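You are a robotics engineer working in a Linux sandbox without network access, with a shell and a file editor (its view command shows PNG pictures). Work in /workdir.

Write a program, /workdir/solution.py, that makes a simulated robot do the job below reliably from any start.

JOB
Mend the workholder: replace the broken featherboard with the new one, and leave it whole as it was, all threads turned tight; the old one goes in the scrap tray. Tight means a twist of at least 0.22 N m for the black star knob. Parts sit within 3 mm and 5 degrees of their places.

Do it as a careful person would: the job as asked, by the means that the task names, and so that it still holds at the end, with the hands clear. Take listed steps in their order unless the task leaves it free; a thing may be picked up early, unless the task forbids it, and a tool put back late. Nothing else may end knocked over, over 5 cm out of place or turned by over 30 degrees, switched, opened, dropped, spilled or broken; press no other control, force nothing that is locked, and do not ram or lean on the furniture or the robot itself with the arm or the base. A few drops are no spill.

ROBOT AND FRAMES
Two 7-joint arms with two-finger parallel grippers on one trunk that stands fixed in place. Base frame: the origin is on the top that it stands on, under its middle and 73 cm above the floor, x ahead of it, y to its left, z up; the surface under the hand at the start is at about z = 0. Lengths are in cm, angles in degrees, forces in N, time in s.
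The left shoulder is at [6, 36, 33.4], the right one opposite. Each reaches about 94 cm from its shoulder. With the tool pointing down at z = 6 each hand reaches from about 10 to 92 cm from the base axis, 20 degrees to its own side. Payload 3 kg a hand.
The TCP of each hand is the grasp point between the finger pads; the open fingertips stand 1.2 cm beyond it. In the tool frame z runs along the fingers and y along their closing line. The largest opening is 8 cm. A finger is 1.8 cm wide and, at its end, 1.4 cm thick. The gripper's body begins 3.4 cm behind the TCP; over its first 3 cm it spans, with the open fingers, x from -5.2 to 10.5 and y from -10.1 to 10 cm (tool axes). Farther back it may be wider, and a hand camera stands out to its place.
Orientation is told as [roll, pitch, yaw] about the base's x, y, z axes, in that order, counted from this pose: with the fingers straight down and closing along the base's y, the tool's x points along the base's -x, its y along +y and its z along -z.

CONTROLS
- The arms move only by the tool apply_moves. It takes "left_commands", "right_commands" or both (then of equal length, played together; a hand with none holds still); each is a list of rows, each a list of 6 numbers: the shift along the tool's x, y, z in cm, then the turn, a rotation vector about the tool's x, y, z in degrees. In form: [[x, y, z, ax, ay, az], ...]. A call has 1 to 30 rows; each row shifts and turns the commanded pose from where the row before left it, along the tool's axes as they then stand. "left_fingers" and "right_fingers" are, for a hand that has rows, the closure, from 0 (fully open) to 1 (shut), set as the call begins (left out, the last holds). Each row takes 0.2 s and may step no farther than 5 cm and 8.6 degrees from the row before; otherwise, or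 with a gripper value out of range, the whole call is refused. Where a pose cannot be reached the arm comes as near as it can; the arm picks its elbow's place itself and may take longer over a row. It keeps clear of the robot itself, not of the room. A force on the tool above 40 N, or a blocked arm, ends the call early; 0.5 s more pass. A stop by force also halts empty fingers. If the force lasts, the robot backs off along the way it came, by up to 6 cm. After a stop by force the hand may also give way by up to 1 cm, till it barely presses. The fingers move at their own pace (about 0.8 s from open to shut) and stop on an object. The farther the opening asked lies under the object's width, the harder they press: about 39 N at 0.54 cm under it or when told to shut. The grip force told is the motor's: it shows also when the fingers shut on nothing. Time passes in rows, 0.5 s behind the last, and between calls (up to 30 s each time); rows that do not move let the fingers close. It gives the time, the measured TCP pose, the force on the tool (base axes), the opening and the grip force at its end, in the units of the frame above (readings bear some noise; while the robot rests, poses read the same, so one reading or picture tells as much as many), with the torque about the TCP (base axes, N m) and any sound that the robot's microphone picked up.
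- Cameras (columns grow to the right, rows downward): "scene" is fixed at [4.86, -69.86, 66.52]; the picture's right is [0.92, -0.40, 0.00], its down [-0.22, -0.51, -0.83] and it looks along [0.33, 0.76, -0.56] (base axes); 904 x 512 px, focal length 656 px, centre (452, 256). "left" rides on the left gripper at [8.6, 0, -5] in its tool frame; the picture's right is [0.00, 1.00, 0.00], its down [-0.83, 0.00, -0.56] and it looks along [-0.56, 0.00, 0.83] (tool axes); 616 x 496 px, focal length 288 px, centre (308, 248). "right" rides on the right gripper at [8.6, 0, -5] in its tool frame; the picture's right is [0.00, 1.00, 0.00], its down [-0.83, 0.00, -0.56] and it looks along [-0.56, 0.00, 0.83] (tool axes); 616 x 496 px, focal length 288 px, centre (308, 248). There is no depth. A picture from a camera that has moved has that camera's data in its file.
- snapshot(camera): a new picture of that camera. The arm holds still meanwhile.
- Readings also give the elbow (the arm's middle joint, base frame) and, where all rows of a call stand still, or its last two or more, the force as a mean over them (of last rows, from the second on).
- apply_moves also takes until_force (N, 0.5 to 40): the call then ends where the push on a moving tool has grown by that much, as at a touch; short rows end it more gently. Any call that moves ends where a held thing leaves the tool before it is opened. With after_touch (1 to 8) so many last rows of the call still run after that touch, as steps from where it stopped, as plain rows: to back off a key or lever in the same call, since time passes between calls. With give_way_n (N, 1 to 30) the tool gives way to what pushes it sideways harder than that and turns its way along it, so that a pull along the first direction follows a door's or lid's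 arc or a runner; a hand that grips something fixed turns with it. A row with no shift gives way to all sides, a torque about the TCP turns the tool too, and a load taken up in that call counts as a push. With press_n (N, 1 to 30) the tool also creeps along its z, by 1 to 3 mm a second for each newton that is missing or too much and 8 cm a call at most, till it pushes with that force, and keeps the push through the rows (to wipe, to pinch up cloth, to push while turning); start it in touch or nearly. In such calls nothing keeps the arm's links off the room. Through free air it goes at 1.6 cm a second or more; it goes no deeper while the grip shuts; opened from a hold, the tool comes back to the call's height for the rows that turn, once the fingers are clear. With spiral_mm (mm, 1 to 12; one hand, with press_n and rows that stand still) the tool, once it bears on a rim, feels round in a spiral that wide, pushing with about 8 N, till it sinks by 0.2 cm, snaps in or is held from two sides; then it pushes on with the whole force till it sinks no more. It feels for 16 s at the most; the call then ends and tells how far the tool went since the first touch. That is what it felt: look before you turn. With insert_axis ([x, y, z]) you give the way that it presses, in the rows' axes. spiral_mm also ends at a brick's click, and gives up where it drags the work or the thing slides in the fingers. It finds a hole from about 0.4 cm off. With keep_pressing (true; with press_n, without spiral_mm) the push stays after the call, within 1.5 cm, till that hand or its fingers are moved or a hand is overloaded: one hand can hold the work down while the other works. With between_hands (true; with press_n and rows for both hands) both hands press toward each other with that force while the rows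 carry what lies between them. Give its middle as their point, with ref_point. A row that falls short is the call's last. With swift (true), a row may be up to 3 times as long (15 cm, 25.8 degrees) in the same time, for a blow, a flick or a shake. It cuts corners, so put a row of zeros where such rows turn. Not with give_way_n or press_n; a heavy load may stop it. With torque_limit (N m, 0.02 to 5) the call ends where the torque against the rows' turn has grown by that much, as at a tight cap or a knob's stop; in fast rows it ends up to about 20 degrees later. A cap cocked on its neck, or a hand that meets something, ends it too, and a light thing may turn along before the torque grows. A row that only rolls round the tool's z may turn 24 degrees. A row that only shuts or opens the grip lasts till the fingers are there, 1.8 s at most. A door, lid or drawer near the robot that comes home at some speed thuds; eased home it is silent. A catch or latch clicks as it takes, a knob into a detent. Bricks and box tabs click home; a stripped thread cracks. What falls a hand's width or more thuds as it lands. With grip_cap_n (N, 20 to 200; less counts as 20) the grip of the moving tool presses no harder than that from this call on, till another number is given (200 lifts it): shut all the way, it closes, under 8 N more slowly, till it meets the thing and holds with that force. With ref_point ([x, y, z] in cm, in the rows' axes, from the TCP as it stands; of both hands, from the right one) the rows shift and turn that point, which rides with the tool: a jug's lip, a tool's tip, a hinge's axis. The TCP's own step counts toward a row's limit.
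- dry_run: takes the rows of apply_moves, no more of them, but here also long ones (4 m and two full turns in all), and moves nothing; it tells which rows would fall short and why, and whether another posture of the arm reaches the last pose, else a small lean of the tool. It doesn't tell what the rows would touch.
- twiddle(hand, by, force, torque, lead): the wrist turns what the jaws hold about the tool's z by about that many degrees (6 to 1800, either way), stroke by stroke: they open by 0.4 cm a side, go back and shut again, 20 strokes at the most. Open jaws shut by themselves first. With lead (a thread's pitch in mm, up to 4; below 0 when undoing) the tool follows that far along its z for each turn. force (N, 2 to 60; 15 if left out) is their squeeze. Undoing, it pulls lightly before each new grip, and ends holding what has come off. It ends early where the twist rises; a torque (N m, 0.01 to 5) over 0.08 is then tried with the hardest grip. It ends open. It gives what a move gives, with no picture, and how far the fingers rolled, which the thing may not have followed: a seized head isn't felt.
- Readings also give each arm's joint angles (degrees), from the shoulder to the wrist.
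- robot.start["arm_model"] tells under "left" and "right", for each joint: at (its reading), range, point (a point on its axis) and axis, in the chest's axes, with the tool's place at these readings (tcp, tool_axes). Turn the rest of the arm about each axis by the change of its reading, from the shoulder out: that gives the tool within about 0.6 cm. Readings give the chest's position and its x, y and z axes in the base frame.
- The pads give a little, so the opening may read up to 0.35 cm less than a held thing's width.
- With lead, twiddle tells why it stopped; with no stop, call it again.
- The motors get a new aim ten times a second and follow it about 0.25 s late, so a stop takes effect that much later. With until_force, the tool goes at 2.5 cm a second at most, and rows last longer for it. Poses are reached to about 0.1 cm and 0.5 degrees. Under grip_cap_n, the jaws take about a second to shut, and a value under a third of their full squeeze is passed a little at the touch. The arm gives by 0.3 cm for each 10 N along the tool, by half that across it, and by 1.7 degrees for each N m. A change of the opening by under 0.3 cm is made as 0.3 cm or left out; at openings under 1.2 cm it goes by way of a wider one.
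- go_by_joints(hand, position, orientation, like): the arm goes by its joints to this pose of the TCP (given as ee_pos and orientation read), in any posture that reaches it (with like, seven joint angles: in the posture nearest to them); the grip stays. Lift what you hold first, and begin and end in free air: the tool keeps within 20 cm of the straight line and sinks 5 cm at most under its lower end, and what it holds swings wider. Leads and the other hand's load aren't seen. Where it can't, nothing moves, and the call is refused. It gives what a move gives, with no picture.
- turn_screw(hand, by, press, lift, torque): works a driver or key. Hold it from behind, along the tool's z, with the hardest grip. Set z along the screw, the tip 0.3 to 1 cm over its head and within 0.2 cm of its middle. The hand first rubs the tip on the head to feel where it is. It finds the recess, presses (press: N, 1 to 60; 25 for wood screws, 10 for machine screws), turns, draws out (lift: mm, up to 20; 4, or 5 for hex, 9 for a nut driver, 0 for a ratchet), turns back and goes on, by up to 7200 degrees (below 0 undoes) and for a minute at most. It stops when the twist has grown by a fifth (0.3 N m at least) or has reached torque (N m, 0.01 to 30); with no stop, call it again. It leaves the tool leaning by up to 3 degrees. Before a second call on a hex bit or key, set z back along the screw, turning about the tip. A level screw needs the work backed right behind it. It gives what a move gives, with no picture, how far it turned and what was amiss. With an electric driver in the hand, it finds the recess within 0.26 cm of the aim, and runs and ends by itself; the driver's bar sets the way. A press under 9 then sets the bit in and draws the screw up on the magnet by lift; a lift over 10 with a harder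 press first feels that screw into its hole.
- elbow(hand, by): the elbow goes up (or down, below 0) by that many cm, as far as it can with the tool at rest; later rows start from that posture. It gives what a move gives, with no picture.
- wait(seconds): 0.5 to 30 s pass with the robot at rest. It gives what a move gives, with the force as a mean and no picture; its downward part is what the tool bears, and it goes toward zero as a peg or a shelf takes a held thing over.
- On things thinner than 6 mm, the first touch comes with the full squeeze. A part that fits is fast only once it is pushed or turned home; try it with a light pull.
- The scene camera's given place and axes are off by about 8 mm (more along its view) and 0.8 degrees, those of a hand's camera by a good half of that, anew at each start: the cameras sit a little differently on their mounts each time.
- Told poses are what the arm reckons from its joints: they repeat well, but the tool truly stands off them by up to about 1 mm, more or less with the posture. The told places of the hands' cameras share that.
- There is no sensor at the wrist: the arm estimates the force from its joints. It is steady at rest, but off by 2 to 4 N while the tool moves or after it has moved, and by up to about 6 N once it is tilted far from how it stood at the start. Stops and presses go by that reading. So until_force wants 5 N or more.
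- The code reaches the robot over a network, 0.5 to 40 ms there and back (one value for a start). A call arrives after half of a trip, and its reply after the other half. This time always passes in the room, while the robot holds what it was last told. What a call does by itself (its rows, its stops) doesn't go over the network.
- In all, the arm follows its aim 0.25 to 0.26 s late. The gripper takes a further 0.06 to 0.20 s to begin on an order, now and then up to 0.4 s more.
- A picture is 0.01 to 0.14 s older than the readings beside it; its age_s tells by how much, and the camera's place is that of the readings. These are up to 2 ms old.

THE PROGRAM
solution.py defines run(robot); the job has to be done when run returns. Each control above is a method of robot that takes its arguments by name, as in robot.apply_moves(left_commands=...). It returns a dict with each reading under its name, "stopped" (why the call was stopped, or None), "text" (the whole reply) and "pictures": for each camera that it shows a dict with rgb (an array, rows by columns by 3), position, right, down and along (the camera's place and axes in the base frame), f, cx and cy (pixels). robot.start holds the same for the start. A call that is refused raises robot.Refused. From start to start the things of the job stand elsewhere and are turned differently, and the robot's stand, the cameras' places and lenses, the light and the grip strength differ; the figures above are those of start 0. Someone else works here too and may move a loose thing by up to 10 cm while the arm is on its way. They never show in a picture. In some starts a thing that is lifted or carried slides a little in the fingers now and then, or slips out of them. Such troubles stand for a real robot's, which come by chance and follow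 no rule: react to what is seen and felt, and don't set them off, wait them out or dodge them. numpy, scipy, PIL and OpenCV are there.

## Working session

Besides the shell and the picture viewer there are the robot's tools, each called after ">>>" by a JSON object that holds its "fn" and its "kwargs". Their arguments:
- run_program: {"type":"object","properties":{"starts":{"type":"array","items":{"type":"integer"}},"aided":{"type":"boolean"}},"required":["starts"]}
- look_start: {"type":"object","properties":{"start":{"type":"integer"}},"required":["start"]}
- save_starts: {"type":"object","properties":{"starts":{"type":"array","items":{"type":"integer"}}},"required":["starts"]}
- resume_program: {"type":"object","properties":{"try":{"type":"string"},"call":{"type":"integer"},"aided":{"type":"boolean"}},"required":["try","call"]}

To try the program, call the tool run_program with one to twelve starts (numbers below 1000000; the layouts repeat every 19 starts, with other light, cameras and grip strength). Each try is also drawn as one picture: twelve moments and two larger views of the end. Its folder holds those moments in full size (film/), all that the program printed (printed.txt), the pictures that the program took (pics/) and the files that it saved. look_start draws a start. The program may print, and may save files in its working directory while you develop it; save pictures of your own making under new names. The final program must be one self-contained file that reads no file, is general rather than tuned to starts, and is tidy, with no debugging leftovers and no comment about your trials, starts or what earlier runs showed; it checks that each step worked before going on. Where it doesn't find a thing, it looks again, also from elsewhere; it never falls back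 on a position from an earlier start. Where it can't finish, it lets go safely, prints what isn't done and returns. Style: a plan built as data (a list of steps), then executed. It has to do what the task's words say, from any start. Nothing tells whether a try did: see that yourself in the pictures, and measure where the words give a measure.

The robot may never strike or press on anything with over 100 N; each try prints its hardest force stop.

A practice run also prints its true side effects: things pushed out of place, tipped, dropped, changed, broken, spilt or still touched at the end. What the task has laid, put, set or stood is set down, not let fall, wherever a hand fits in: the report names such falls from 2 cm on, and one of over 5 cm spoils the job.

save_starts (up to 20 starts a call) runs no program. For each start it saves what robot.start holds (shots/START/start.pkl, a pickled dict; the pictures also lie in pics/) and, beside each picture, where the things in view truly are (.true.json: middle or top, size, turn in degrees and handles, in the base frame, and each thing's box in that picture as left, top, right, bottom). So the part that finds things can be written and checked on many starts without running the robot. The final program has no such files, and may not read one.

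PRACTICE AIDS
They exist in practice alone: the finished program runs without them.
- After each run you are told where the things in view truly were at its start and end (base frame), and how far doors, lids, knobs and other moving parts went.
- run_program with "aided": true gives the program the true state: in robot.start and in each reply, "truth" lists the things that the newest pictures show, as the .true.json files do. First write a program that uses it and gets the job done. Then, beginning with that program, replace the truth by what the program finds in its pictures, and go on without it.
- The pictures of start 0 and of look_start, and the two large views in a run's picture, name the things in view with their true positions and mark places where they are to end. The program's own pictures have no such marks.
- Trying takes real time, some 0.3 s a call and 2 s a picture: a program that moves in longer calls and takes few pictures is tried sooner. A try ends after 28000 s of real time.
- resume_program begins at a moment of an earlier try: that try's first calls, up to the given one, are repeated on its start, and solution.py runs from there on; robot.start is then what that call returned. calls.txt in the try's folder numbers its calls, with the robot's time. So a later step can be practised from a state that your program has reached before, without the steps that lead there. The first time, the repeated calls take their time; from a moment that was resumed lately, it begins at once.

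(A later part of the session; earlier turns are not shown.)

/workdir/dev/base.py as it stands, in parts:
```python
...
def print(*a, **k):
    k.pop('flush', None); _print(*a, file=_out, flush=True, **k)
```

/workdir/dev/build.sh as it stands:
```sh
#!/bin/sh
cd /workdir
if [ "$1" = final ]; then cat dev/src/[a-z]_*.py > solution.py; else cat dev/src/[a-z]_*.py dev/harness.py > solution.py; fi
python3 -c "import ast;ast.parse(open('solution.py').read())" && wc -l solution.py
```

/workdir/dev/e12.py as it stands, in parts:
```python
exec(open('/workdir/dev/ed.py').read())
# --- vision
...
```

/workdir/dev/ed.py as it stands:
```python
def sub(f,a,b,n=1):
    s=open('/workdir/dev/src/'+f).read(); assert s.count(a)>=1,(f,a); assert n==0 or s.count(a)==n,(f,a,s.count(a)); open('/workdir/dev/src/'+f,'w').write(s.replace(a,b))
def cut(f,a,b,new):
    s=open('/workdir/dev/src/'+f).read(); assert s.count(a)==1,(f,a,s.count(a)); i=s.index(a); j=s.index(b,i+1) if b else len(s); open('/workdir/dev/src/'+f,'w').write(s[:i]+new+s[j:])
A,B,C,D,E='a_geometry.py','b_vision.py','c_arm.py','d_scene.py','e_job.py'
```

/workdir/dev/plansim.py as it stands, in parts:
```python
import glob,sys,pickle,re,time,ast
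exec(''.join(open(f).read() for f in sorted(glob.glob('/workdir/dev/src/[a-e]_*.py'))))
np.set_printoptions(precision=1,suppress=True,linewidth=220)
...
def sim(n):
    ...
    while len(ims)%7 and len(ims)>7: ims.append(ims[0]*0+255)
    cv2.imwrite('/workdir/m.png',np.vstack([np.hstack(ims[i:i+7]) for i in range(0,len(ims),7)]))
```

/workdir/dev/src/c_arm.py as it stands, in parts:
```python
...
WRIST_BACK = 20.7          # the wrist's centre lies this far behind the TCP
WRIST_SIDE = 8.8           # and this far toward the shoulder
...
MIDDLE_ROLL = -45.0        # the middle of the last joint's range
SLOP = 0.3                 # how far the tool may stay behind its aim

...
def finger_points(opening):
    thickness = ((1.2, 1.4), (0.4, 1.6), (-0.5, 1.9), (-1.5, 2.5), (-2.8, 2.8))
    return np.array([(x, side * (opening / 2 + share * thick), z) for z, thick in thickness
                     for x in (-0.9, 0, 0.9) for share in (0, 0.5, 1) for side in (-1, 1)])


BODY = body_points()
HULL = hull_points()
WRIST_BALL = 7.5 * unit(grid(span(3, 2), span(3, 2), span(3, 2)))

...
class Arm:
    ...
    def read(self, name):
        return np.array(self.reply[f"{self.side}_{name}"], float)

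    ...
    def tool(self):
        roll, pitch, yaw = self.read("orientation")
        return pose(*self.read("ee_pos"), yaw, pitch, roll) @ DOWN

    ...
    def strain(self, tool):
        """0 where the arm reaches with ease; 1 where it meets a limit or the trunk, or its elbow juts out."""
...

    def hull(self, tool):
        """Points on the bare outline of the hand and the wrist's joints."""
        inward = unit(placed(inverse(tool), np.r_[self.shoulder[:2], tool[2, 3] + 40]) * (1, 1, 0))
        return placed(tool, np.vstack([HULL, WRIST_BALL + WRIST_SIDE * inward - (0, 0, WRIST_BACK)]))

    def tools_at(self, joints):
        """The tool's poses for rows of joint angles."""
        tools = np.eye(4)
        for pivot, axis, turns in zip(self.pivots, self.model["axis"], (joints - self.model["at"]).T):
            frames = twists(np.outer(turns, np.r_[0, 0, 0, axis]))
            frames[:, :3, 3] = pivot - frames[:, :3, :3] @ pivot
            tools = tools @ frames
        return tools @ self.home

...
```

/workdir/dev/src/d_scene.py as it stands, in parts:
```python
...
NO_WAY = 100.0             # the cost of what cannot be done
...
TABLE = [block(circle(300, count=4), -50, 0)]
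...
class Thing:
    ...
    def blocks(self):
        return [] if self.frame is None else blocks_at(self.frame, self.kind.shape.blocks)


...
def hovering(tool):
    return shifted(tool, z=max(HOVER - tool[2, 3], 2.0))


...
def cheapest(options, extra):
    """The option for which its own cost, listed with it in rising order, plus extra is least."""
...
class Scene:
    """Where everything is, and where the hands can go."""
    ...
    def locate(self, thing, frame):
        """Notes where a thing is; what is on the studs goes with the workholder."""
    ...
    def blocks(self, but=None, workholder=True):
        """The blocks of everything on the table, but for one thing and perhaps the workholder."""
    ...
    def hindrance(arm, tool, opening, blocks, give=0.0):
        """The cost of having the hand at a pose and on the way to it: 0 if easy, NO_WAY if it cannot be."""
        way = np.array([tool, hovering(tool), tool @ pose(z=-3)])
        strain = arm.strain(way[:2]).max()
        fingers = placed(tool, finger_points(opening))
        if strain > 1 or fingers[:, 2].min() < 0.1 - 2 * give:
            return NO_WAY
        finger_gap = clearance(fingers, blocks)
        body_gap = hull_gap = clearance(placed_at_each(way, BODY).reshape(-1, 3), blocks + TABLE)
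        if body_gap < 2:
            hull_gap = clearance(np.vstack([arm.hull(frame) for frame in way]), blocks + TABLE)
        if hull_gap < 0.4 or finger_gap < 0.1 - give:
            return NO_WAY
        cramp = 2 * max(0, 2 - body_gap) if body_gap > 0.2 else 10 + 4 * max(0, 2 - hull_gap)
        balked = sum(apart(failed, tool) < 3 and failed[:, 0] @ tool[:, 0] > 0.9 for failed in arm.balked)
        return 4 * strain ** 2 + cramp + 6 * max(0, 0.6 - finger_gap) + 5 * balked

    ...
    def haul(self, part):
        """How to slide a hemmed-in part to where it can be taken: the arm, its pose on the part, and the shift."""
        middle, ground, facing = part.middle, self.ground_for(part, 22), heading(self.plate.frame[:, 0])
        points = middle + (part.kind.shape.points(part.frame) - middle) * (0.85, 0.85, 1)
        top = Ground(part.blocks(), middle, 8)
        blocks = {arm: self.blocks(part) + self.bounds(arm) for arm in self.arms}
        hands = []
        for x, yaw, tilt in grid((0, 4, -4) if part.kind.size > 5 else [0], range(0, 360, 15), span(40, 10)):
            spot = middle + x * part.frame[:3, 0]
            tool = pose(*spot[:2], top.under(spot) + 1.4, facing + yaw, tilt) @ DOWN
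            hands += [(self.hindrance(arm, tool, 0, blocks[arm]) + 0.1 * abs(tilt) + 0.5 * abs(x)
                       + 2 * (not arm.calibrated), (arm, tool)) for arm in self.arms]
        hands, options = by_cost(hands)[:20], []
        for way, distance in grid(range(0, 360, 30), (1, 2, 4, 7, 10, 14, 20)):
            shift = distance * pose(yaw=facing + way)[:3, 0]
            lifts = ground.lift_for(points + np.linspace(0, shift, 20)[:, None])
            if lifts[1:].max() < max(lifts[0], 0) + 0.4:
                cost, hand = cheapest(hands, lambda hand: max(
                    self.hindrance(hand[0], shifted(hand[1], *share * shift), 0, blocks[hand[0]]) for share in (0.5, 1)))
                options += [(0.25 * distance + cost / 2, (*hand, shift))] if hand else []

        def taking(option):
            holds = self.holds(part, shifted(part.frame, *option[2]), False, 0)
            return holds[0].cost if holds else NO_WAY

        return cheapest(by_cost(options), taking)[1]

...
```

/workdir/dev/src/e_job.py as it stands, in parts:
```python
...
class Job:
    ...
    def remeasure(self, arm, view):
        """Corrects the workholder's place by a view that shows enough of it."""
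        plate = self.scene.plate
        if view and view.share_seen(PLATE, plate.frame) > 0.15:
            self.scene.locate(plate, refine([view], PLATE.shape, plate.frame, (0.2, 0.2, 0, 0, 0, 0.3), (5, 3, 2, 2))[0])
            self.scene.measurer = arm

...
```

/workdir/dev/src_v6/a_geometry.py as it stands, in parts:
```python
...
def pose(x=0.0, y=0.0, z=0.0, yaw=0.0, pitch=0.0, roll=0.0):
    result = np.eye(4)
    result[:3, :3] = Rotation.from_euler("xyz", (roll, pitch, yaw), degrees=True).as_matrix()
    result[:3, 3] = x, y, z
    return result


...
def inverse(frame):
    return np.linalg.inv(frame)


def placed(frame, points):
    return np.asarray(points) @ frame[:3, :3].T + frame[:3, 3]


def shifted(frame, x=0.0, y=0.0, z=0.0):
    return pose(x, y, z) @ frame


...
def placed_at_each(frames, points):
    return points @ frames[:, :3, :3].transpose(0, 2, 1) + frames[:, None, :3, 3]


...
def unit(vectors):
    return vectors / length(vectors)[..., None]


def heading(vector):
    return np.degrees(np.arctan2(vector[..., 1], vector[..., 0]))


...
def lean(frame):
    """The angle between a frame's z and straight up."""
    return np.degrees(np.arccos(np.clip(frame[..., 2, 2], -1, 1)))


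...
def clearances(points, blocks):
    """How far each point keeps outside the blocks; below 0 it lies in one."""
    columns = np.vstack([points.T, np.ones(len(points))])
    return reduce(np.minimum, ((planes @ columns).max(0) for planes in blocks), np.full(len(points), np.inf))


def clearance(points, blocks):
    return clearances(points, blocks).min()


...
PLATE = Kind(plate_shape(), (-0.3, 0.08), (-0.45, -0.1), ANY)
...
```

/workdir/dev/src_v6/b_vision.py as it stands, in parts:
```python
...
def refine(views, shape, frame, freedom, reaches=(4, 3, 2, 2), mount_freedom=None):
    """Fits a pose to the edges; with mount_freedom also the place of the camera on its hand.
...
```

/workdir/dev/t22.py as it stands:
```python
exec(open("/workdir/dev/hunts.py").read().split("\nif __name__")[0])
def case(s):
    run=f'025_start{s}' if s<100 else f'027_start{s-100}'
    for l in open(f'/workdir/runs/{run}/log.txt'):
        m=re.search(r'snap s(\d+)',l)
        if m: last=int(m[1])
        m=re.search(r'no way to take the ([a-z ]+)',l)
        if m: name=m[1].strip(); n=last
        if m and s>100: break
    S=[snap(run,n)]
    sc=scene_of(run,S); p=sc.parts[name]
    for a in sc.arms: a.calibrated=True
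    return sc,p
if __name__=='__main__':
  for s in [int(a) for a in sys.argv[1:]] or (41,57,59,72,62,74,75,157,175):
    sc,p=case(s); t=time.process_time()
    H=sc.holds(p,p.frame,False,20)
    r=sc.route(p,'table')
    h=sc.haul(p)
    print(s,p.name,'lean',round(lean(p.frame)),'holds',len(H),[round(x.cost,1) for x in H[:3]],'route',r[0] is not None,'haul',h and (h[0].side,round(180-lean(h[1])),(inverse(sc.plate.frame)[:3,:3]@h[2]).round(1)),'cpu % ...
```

```bash
cd /workdir; export OMP_NUM_THREADS=1 OPENBLAS_NUM_THREADS=1; sed 's#dev/src/#dev/src_v6/#; s#/workdir/m.png#/tmp/m6.png#' dev/plansim.py > /tmp/plansim6.py; (python3 /tmp/plansim6.py > /tmp/p6.txt 2>&1 &) ; python3 dev/plansim.py > /tmp/p7.txt 2>&1; sleep 5; cut -c1-200 /tmp/p7.txt | awk '{print $1, $NF, ($0 ~ /FAIL/ ? "FAIL":"")}' | tr '\n' ';'; echo; diff <(sed 's/cpu.*//' /tmp/p6.txt) <(sed 's/cpu.*//' /tmp/p7.txt) | cut -c1-200; awk 'length>120 {print FILENAME": "FNR}' dev/src/*.py; python3 -m pyflakes --version 2>&1 | head -1
```

```text
0 21 ;1 56 ;2 61 ;3 13 ;4 95 ;5 18 ;6 18 ;7 37 ;8 20 ;9 72 ;10 16 ;11 20 ;12 12 ;13 11 ;14 15 ;15 10 ;16 21 ;17 15 ;18 10 ;
5c5
< 4 rk:L0+3 fk:L0+5 rw:L0+3 fw:R2+2 of:L0+3 s:R0+2 bf:R0+2 nf:R2+0 s:R0+0 of:L0+0 fw:R0+0 rw:R1+0 fk:L2+0 rk:L0+0 
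---
> 4 rk:L0+3 fk:L0+5 rw:L0+3 fw:R2+2 of:L0+3 s:R0+2 bf:R0+2 nf:R22+17> nf:R5+13> nf:L7+4 s:R0+0 of:L0+0 fw:R0+0 rw:R1+0 fk:L2+0 rk:L0+0 
dev/src/d_scene.py: 364
dev/src/e_job.py: 255
python3.13: No module named pyflakes
```

```bash
cd /workdir; cat dev/src/b_vision.py
```

```text
# ---------------------------------------------------------------- vision

DIRECTIONS = 8
SLACKS = np.array([0, 1, 2, 4, 7, 12])   # pixels by which an edge may be off
COARSE = 4                               # pixels in a cell of the depth map


class View:
    """A picture made ready for matching, with the place of its camera."""

    def __init__(self, picture, camera):
        self.camera = camera
        self.focal = picture["f"]
        self.centre = np.array([picture["cx"], picture["cy"]]) - 0.5
        rgb = picture["rgb"].astype(np.float32)
        self.height, self.width = rgb.shape[:2]
        self.image = cv2.GaussianBlur(rgb, (0, 0), 0.7)
        self.edges = self.edge_maps(np.log(rgb + 25))
        tones = np.log(cv2.GaussianBlur(rgb, (0, 0), 1.5) + 4)
        light = tones.mean(2)
        small = cv2.resize(light * 45, None, fx=0.25, fy=0.25, interpolation=cv2.INTER_AREA)
        around = cv2.resize(cv2.medianBlur(small.astype(np.uint8), 41), light.shape[::-1]) / 45
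        self.tones = (tones[..., 0] - tones[..., 1], tones[..., 2] - tones[..., 1], light - around)
        self.tints = {}
        self.veil([])

    @staticmethod
    def edge_maps(image):
        """How clearly an edge of each direction runs within each slack of each pixel."""
        y, x = np.mgrid[-6:7, -6:7].astype(np.float32)
        slopes = []
        for angle in np.arange(DIRECTIONS) * np.pi / DIRECTIONS:
            along = x * np.cos(angle) + y * np.sin(angle)
            across = y * np.cos(angle) - x * np.sin(angle)
            kernel = across * np.exp(-0.5 * (across ** 2 + (along / 2.2) ** 2))
            slope = cv2.filter2D(image, -1, (kernel / (kernel * across).sum()).astype(np.float32))
            slopes.append(np.sqrt((slope ** 2).sum(2)))
        slopes = np.array(slopes)
        strength = np.maximum(slopes - np.roll(slopes, DIRECTIONS // 2, 0), 0) ** 2
        maps = (255 * strength / (strength + 0.03 ** 2)).astype(np.uint8)
        discs = [cv2.getStructuringElement(cv2.MORPH_ELLIPSE, (2 * r + 1, 2 * r + 1)) for r in SLACKS]
        return np.array([[cv2.blur(cv2.dilate(m, disc), (r | 1, r | 1)) for m in maps]
                         for r, disc in zip(SLACKS, discs)])

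    def tint(self, kind):
        """How well each pixel has the colour of a kind, from 0 to 1."""
        if kind not in self.tints:
            fit = 1.0
            for tone, (low, high), soft in zip(self.tones, (kind.red, kind.blue, kind.light), (0.1, 0.15, 0.4)):
                fit = fit * np.clip(1 - np.maximum(low - tone, tone - high) / soft, 0, 1)
            self.tints[kind] = np.clip((kind.black - self.tones[2]) / 0.3, fit, 1).astype(np.float32)
        return self.tints[kind]

    def veil(self, blocks):
        """Notes how far the camera sees before one of these blocks is in the way."""
        rows, columns = np.mgrid[0:self.height:COARSE, 0:self.width:COARSE] + (COARSE - 1) / 2
        rays = np.dstack([(columns - self.centre[0]) / self.focal,
                          (rows - self.centre[1]) / self.focal, np.ones(rows.shape)])
        depth = first_hit(rays, blocks_at(inverse(self.camera), blocks))
        self.depth = cv2.erode(depth.astype(np.float32), np.ones((3, 3), np.uint8))
        return self

    def pixels(self, x, y, z):
        """Column, row and visibility of points in the camera's axes."""
        scale = self.focal / np.maximum(z, 0.5)
        column, row = x * scale + self.centre[0], y * scale + self.centre[1]
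        inside = (z > 0.5) & (column > 3) & (column < self.width - 4) & (row > 3) & (row < self.height - 4)
        column, row = np.where(inside, column, 0), np.where(inside, row, 0)
        cell = self.depth[row.astype(int) // COARSE, column.astype(int) // COARSE]
        return column, row, inside & (z < cell + 0.3 + 0.04 * z)

    def project(self, poses, features):
        """Camera coordinates of each feature's point at each pose, and whether it faces the camera."""
        frames = (inverse(self.camera) @ poses).astype(np.float32)
        turn, shift = frames[:, :3, :3], frames[:, :3, 3:]
        points = features[:, 0].astype(np.float32)
        eye = -(turn * shift).sum(1)
        facing = False
        for normals in features[:, len(features[0]) // 2:].transpose(1, 0, 2):
            facing = facing | (eye @ normals.T > (normals * points).sum(1))
        return (turn @ points.T + shift).transpose(1, 0, 2), turn, facing

    def tint_sums(self, kind, poses):
        place, _, facing = self.project(poses, kind.shape.skin)
        column, row, seen = self.pixels(*place)
        seen &= facing
        fit = self.tint(kind)[(row + 0.5).astype(int), (column + 0.5).astype(int)]
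        return np.array([(fit * seen).sum(1), seen.sum(1)])

    def edge_sums(self, edges, poses, slack):
        (x, y, z), turn, facing = self.project(poses, edges)
        column, row, seen = self.pixels(x, y, z)
        seen &= facing
        dx, dy, dz = (turn @ edges[:, 1].T.astype(np.float32)).transpose(1, 0, 2)
        angle = np.arctan2(dy * z - y * dz, dx * z - x * dz)
        direction = np.rint(angle * (DIRECTIONS / np.pi)).astype(int) % DIRECTIONS
        wanted = slack * self.focal / max(float(np.median(z[:, 0])), 3.0)
        maps = self.edges[np.abs(SLACKS - wanted).argmin()]
        fit = maps[direction, (row + 0.5).astype(int), (column + 0.5).astype(int)]
        return np.array([(fit * seen).sum(1) / 255, seen.sum(1), facing.sum(1)])

    def share_seen(self, kind, frame):
        _, seen, facing = self.edge_sums(kind.shape.edges, frame[None], 0)[:, 0]
        return seen / max(facing, 1)

    def matches(self, edges, frame, reach):
        """The edges in view, each with the miss in pixels to the edge that the picture has near it.

        Gives their points in the camera's axes, the change of each miss with that
        point, the misses and their weights.
        """
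        place, turn, facing = self.project(frame[None], edges)
        place = place[:, 0].T.astype(float)
        column, row, seen = self.pixels(*place.T)
        seen &= facing[0]
        place, pixel = place[seen], np.c_[column, row][seen]
        if not len(place):
            return place, place, np.zeros(0), np.zeros(0)
        way = edges[seen, 1] @ turn[0].T
        along = unit(way[:, :2] * place[:, 2:] - place[:, :2] * way[:, 2:] + 1e-9)
        across = along[:, ::-1] * (1, -1)
        offsets = np.arange(-reach - 1, reach + 1.1, 0.5)
        profile = 0
        for side in (-1.5, 0, 1.5):
            line = (pixel + side * along)[:, None] + offsets[:, None] * across[:, None]
            profile = profile + cv2.remap(self.image, line.astype(np.float32), None, cv2.INTER_LINEAR,
                                          borderMode=cv2.BORDER_REPLICATE) / 3
        slope = np.linalg.norm(profile[:, 2:] - profile[:, :-2], axis=2)
        before, here, after = slope[:, :-2], slope[:, 1:-1], slope[:, 2:]
        contrast = (here / (profile.mean((1, 2))[:, None] + 40)) ** 2
        clear = contrast / (contrast + 0.05 ** 2)
        worth = clear * (here >= before) * (here >= after) * np.exp(-(offsets[2:-2] / reach) ** 2)
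        pick = np.arange(len(place)), worth.argmax(1)
        bend = np.minimum(before[pick] - 2 * here[pick] + after[pick], -1e-6)
        miss = offsets[2:-2][pick[1]] + 0.25 * np.clip((before[pick] - after[pick]) / bend, -1, 1)
        lever = np.c_[across, -(across * place[:, :2]).sum(1) / place[:, 2]] * self.focal / place[:, 2:]
        return place, lever, miss, clear[pick] * (worth[pick] > 0)


def nudged(poses, steps):
    """Poses shifted along the outer axes and turned about their own origins."""
    moves = twists(steps)
    result = moves @ poses
    result[..., :3, 3] = poses[..., :3, 3] + moves[..., :3, 3]
    return result


def in_batches(function, poses):
    return np.concatenate([function(poses[i:i + 4000]) for i in range(0, len(poses), 4000)], axis=-1)


def tint_match(views, kind, poses):
    fit, seen = sum(in_batches(lambda some: view.tint_sums(kind, some), poses) for view in views)
    return fit / np.maximum(seen, 2)


def edge_match(views, kind, poses, slack=0.0, stride=1):
    """The share of a kind's edges that the views bear out; little counts of what is mostly hidden."""
    edges = kind.shape.edges[::stride]
    sums = [in_batches(lambda some: view.edge_sums(edges, some, slack), poses) for view in views]
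    fit, seen, facing = sum(sums)
    return fit / np.maximum(seen, 0.55 * facing / len(views) + 1)


def rating(views, kind, poses, slack=0.0, stride=1, colour=1.0):
    """How well the views bear out each pose, from 0 to 1; colour is the share that a wrong colour takes off."""
    tint = tint_match(views, kind, poses) if colour else 1.0
    return edge_match(views, kind, poses, slack, stride) * (1 - colour * (1 - np.sqrt(np.minimum(tint / 0.8, 1))))


def refine(views, shape, frame, freedom, reaches=(4, 3, 2, 2), mount_freedom=None):
    """Fits a pose to the edges; with mount_freedom also the place of the camera on its hand.

    A freedom tells how far each of three shifts and three turns may be off.
    Gives the pose and the camera's correction, which the views have taken on.
    """
    limits = np.r_[freedom, np.zeros(6) if mount_freedom is None else mount_freedom] + 1e-5
    total, correction = np.zeros(12), np.eye(4)
    for reach in reaches:
        levers, misses, weights = [], [], []
        for view in views:
            place, lever, miss, weight = view.matches(shape.edges, frame, reach)
            outer = lever @ view.camera[:3, :3].T
            arm = placed(view.camera, place) - frame[:3, 3]
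            levers.append(np.c_[outer, np.radians(np.cross(arm, outer)),
                                -lever, -np.radians(np.cross(place, lever))])
            misses.append(miss)
            weights.append(weight)
        levers, misses, weights = np.vstack(levers), np.concatenate(misses), np.concatenate(weights)
        step = np.zeros(12)
        for tolerance in (reach, reach / 2, reach / 3, reach / 4):
            trust = weights / (1 + ((misses - levers @ step) / tolerance) ** 2)
            step = np.linalg.solve((levers.T * trust) @ levers + np.diag(limits ** -2),
                                   (levers.T * trust) @ misses - total / limits ** 2)
        total += step
        frame = nudged(frame, step[:6])
        if mount_freedom is not None:
            correction = correction @ twists(step[6:])
            for view in views:
                view.camera = view.camera @ twists(step[6:])
    return frame, correction


def best_distinct(poses, scores, size, cell, count):
    """The best poses, only one of each bunch."""
    order = np.argsort(-scores)[:30 * count]
    best = poses[order]
    keys = np.rint(np.c_[best[:, :3, 3], size * best[:, :3, 0], size * best[:, :3, 2]] / cell)
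    first = np.sort(np.unique(keys, axis=0, return_index=True)[1])
    return best[first[:count]]


def search(views, kind, guesses, spread, freedom, colour=1.0, reaches=(4, 3, 2, 2), barred=()):
    """The best pose within spread (three shifts, three turns) of any guess, and its rating.

    The thing's middle cannot be in any of the barred blocks.
    """
    def allowed(poses):
        return clearances(placed_at_each(poses, kind.middle[None])[:, 0], barred) > 0

    spread, slack = np.array(spread, float), max(spread[:3])
    poses = guesses[allowed(guesses)]
    if not len(poses):
        return np.eye(4), 0.0
    if colour == 1:
        tints = tint_match(views, kind, poses)
        poses = poses[np.argsort(-tints)[:min(max((tints > 0.3).sum(), 1), 60000)]]
    chance = np.random.default_rng(0)
    for count, stride in ((300, 3), (100, 2), (40, 1), (6, 1)):
        scores = rating(views, kind, poses, slack, stride, colour) * allowed(poses)
        poses = best_distinct(poses, scores, kind.size, 2.5 * slack + 0.2, count)
        if count > 6:
            steps = chance.uniform(-1, 1, (len(poses), 30, 6)) * spread
            steps[:, 0] = 0
            poses = nudged(np.repeat(poses, 30, axis=0), steps.reshape(-1, 6))
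            spread, slack = spread * 0.55, slack * 0.5
    poses = np.array([refine(views, kind.shape, frame, freedom, reaches)[0] for frame in poses])
    scores = rating(views, kind, poses, colour=colour) * allowed(poses)
    return poses[scores.argmax()], float(scores.max())


def around(frame, x, y, z, about_x, about_y, about_z):
    """The poses on a grid of shifts and turns round a pose."""
    steps = grid(x, y, z, about_x, about_y, about_z)
    return nudged(np.tile(frame, (len(steps), 1, 1)), steps)


def colour_near(views, kind, points):
    """How much of a kind's colour shows round each point; a hidden point counts for little."""
    total = np.zeros(len(points))
    for view in views:
        place = placed(inverse(view.camera), points).T
        column, row, seen = view.pixels(*place)
        width = int(np.clip(kind.size * view.focal / np.median(np.abs(place[2])), 3, 151))
        near = cv2.blur(view.tint(kind), (width, width))[row.astype(int), column.astype(int)]
        total += near * np.where(seen, 1, 0.4 * (column > 0))
    return total


def lying_about(views, kind, centre, radius, barred, rests=(np.eye(4),)):
    """The best pose of a thing that rests on the table within radius of centre, and its rating."""
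    step = float(np.clip(radius / 20, 0.3, 0.25 + kind.size / 12))
    turn = min(np.degrees(1.6 * step / kind.size), 20.0)
    spots = disc(centre, radius, step)
    guesses = []
    for rest in rests:
        period = kind.period if abs(rest[2, 2]) > 0.99 else 360.0
        yaws = np.linspace(0, period, max(int(period / turn), 1), endpoint=False)
        colour = colour_near(views, kind, spots + (0, 0, placed(rest, kind.shape.skin[:, 0])[:, 2].mean()))
        best = np.argsort(-colour)[:600000 // len(yaws) // len(rests)]
        near = spots[best[colour[best] > 0.12]]
        frames = np.tile([pose(yaw=yaw) @ rest for yaw in yaws], (len(near), 1, 1, 1))
        frames[..., :3, 3] += near[:, None]
        guesses.append(frames.reshape(-1, 4, 4))
    spread = (0.6 * step, 0.6 * step, 0, 0, 0, 0.6 * turn)
    return search(views, kind, np.concatenate(guesses), spread, (1, 1, 0, 0, 0, 5), barred=barred)


def borne_out(views, kind, frame, score):
    """How sure a find from one view is in the light of all; one that is partly hidden in each counts less."""
    seen = max(view.share_seen(kind, frame) for view in views)
    return (score + rating(views, kind, frame[None], 0.8)[0]) / 2 * min(seen / 0.7, 1)


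def leaning_poses(kind, ground, spots, turn, spins):
    """Poses in which a thing rests on the ground with its middle over one of the spots."""
    points = kind.shape.edges[::len(kind.shape.edges) // 45, 0]
    leanings = grid((0, 7, -7, 15, -15, 25, -25), (0, 14, -14, 30, -30))
    poses = []
    for roll, spin in itertools.product(kind.rolls, spins):
        leaning = np.array([pose(pitch=pitch, roll=roll + aside) for pitch, aside in leanings])
        for yaw in np.arange(0, 360, turn):
            frames = pose(yaw=yaw) @ leaning @ pose(yaw=spin) @ pose(*-kind.middle)
            heights = ground.lift_for(placed_at_each(frames, points) + spots[:, None, None])
            lowest = heights < heights.min(1, keepdims=True) + 0.05 + 0.03 * kind.size
            spot, way = np.nonzero(lowest | ~leanings.any(1))
            frames = frames[way]
            frames[:, :3, 3] += np.c_[spots[spot, :2], heights[spot, way]]
            poses.append(frames)
    return np.concatenate(poses)


def fallen(views, kind, ground, centre, radius, barred):
    """The best pose of a thing that lies or leans anyhow within radius of centre, and its rating."""
    step = 0.4 + kind.size / 16
    turn = min(np.degrees(2 * step / kind.size), 15.0)
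    spread = (0.6 * step, 0.6 * step, 0.2, 0.25 * turn, 0.25 * turn, 0.6 * turn)
    spots = disc(centre, radius, step)
    above = spots + np.outer(ground.under(spots) + 1, (0, 0, 1))
    colour = colour_near(views, kind, above) - (clearances(above, barred) < 0)
    spots = spots[np.argsort(-colour)[:int(150 + 30 * kind.size)]]
    finds = []
    for spins in ((0,), (0, 20, 40) if kind is KNOB else (0,)):
        guesses = leaning_poses(kind, ground, spots, turn, spins)
        finds.append(search(views, kind, guesses, spread, (1, 1, 1, 8, 8, 8), 1, (6, 4, 3, 2, 2), barred))
        spots = disc(placed(finds[0][0], kind.middle), 3.5 * step, step)
    frame, score = max(finds, key=lambda find: find[1])
    options = [(frame, score - 0.07, score)]
    for roll in {0, 180} & set(kind.rolls):
        level = pose(*placed(frame, kind.middle), heading(frame[:, 0]), roll=roll) @ pose(*-kind.middle)
        level = shifted(level, z=ground.lift_for(placed(level, kind.shape.edges[:, 0] * (0.8, 0.8, 1))))
        level = refine(views, kind.shape, level, (1, 1, 0, 0, 0, 5))[0]
        options.append((level, *rating(views, kind, level[None]).repeat(2)))
    frame, _, score = max(options, key=lambda option: option[1])
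    return frame, float(score)
```

```bash
cd /workdir; export OMP_NUM_THREADS=1 OPENBLAS_NUM_THREADS=1; cat > dev/t28.py <<'E'
exec(open('/workdir/dev/plansim.py').read().split("if __name__")[0])
import collections
seen=collections.Counter(); ex={}
_h=Scene.hindrance
def h(arm,tool,opening,blocks,give=0.0):
    c=_h(arm,tool,opening,blocks,give)
    if c>=NO_WAY:
        way=np.array([tool, hovering(tool), tool @ pose(z=-3)])
        if arm.strain(way[:2]).max()<=1 and clearance(placed_at_each(way, BODY).reshape(-1, 3), blocks + TABLE)>0.2 and clearance(placed(tool,finger_points(opening)),blocks)>.1 and placed(tool,finger_points(opening))[:,2].min()>.1:
            H=np.vstack([arm.hull(x) for x in way]); cl=clearances(H,blocks+TABLE); k=cl.argmin(); n=len(H)//3
            key=(arm.side,'ball' if k%n>=len(HULL) else tuple(HULL[k%n].round(1).tolist()),int(k//n)); seen[key]+=1; ex.setdefault(key,(tool[:3,3].round(1),round(heading(tool[:,0])),round(180-lean(tool)),H[k].round(1),round(cl[k],1)))
    return c
Scene.hindrance=staticmethod(h)
for n in sys.argv[1:]:
    seen.clear(); ex.clear(); sim(int(n))
    for k,v in seen.most_common(6): print('  ',k,v,*ex[k])
E
python3 dev/t28.py 4
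```

```text
4 rk:L0+3 fk:L0+5 rw:L0+3 fw:R2+2 of:L0+3 s:R0+2 bf:R0+2 nf:R22+17> nf:R5+13> nf:L7+4 s:R0+0 of:L0+0 fw:R0+0 rw:R1+0 fk:L2+0 rk:L0+0 cpu 89
   ('left', 'ball', 0) 52 [ 12.1 -12.8   1.4] 15 0 [ 4.7 -0.4 23.8] -0.2
   ('right', 'ball', 0) 38 [ 9.5 12.2  1.8] 51 0 [ 2.8 -0.5 24.7] -1.9
   ('left', (2.3, 10.3, -3.4), 0) 34 [ 16.3 -17.    2.2] 45 0 [ 25.2 -22.7   5.6] 0.2
   ('left', (-2.3, -10.3, -11.0), 1) 18 [ 19.1 -17.    1.4] 135 0 [ 13.5 -25.9  24.5] 0.3
   ('left', (2.3, -10.3, -11.0), 1) 18 [ 19.1 -17.    1.4] 150 0 [ 12.  -24.8  24.5] 0.3
   ('right', 'ball', 2) 17 [14.3 16.2  1.7] 75 15 [ 4.4  0.9 23.9] -0.2
```

```bash
cd /workdir; export OMP_NUM_THREADS=1 OPENBLAS_NUM_THREADS=1; python3 - <<'E'
exec(open('/workdir/dev/ed.py').read())
cut(C,'''    def hull(self, tool):''','''    def tools_at(self''','''    def hull(self, tool):
        """Points on the bare outline of the hand, and of the wrist's joints where a slant brings them low."""
        inward = unit(placed(inverse(tool), np.r_[self.shoulder[:2], tool[2, 3] + 40]) * (1, 1, 0))
        wrist = [WRIST_BALL + WRIST_SIDE * inward - (0, 0, WRIST_BACK)] if lean(tool) < SLANTED else []
        return placed(tool, np.vstack([HULL, *wrist]))

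''')
sub(C,'''SLOP = 0.3 ''','''SLANTED = 160.0            # the lean below which the tool counts as slanted; straight down is 180
SLOP = 0.3 ''')
sub(C,'''WRIST_BALL = 7.5 *''','''WRIST_BALL = 7 *''')
sub(D,'''        if body_gap < 2:
''','''        if body_gap < 2 or lean(tool) < SLANTED:
''')
sub(D,'''                cost, hand = cheapest(hands, lambda hand: max(
                    self.hindrance(hand[0], shifted(hand[1], *share * shift), 0, blocks[hand[0]]) for share in (0.5, 1)))
''','''                cost, hand = cheapest(hands, lambda hand: max(hindrance(*hand, shift / 2), hindrance(*hand, shift)))
''')
sub(D,'''        hands = []
        for x, yaw, tilt''','''
        def hindrance(arm, tool, shift=(0, 0, 0)):
            return self.hindrance(arm, shifted(tool, *shift), 0, blocks[arm])

        hands = []
        for x, yaw, tilt''')
sub(D,'''            hands += [(self.hindrance(arm, tool, 0, blocks[arm]) + 0.1 * abs(tilt) + 0.5 * abs(x)
                       + 2 * (not arm.calibrated), (arm, tool)) for arm in self.arms]
''','''            hands += [(hindrance(arm, tool) + 0.1 * abs(tilt) + 0.5 * abs(x) + 2 * (not arm.calibrated), (arm, tool))
                      for arm in self.arms]
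''')
sub(E,'''            self.scene.locate(plate, refine([view], PLATE.shape, plate.frame, (0.2, 0.2, 0, 0, 0, 0.3), (5, 3, 2, 2))[0])
''','''            frame = refine([view], PLATE.shape, plate.frame, (0.2, 0.2, 0, 0, 0, 0.3), (5, 3, 2, 2))[0]
            self.scene.locate(plate, frame)
''')
E
(python3 dev/t22.py > /tmp/t22.txt 2>&1 &); python3 dev/plansim.py > /tmp/p7.txt 2>&1;  diff <(sed 's/cpu.*//' /tmp/p6.txt) <(sed 's/cpu.*//' /tmp/p7.txt) | cut -c1-200; cat /tmp/t22.txt | cut -c1-150; awk 'length>120 {print FILENAME": "FNR}' dev/src/*.py; paste <(awk '{print $NF}' /tmp/p6.txt) <(awk '{print $NF}' /tmp/p7.txt) | tr '\n\t' ' /'
```

```text
41 front washer lean 0 holds 0 [] route False haul ('left', 30, array([20., -0.,  0.])) cpu 3
57 front knob lean 89 holds 0 [] route False haul ('right', 30, array([-6.1, -3.5,  0. ])) cpu 9
59 orange featherboard lean 180 holds 0 [] route False haul None cpu 10
72 orange featherboard lean 160 holds 0 [] route False haul ('left', 10, array([-14.,   0.,  -0.])) cpu 24
62 front knob lean 58 holds 0 [] route False haul ('right', 30, array([ 7. , 12.1,  0. ])) cpu 17
74 rear knob lean 89 holds 0 [] route False haul ('right', 20, array([ 8.7,  5. , -0. ])) cpu 19
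75 rear knob lean 180 holds 0 [] route False haul ('left', 10, array([-20.,   0.,   0.])) cpu 31
157 orange featherboard lean 0 holds 0 [] route False haul ('right', 10, array([20., -0.,  0.])) cpu 34
175 orange featherboard lean 0 holds 0 [] route False haul ('right', 10, array([20., -0., -0.])) cpu 14
17/14 37/41 40/62 11/12 49/71 15/17 13/15 30/29 16/19 50/60 20/20 21/17 15/11 12/12 15/17 11/10 17/19 13/14 9/10 
```

```bash
cd /workdir; dev/build.sh; cp -r dev/src dev/src_v7
```

```text
2099 solution.py
```

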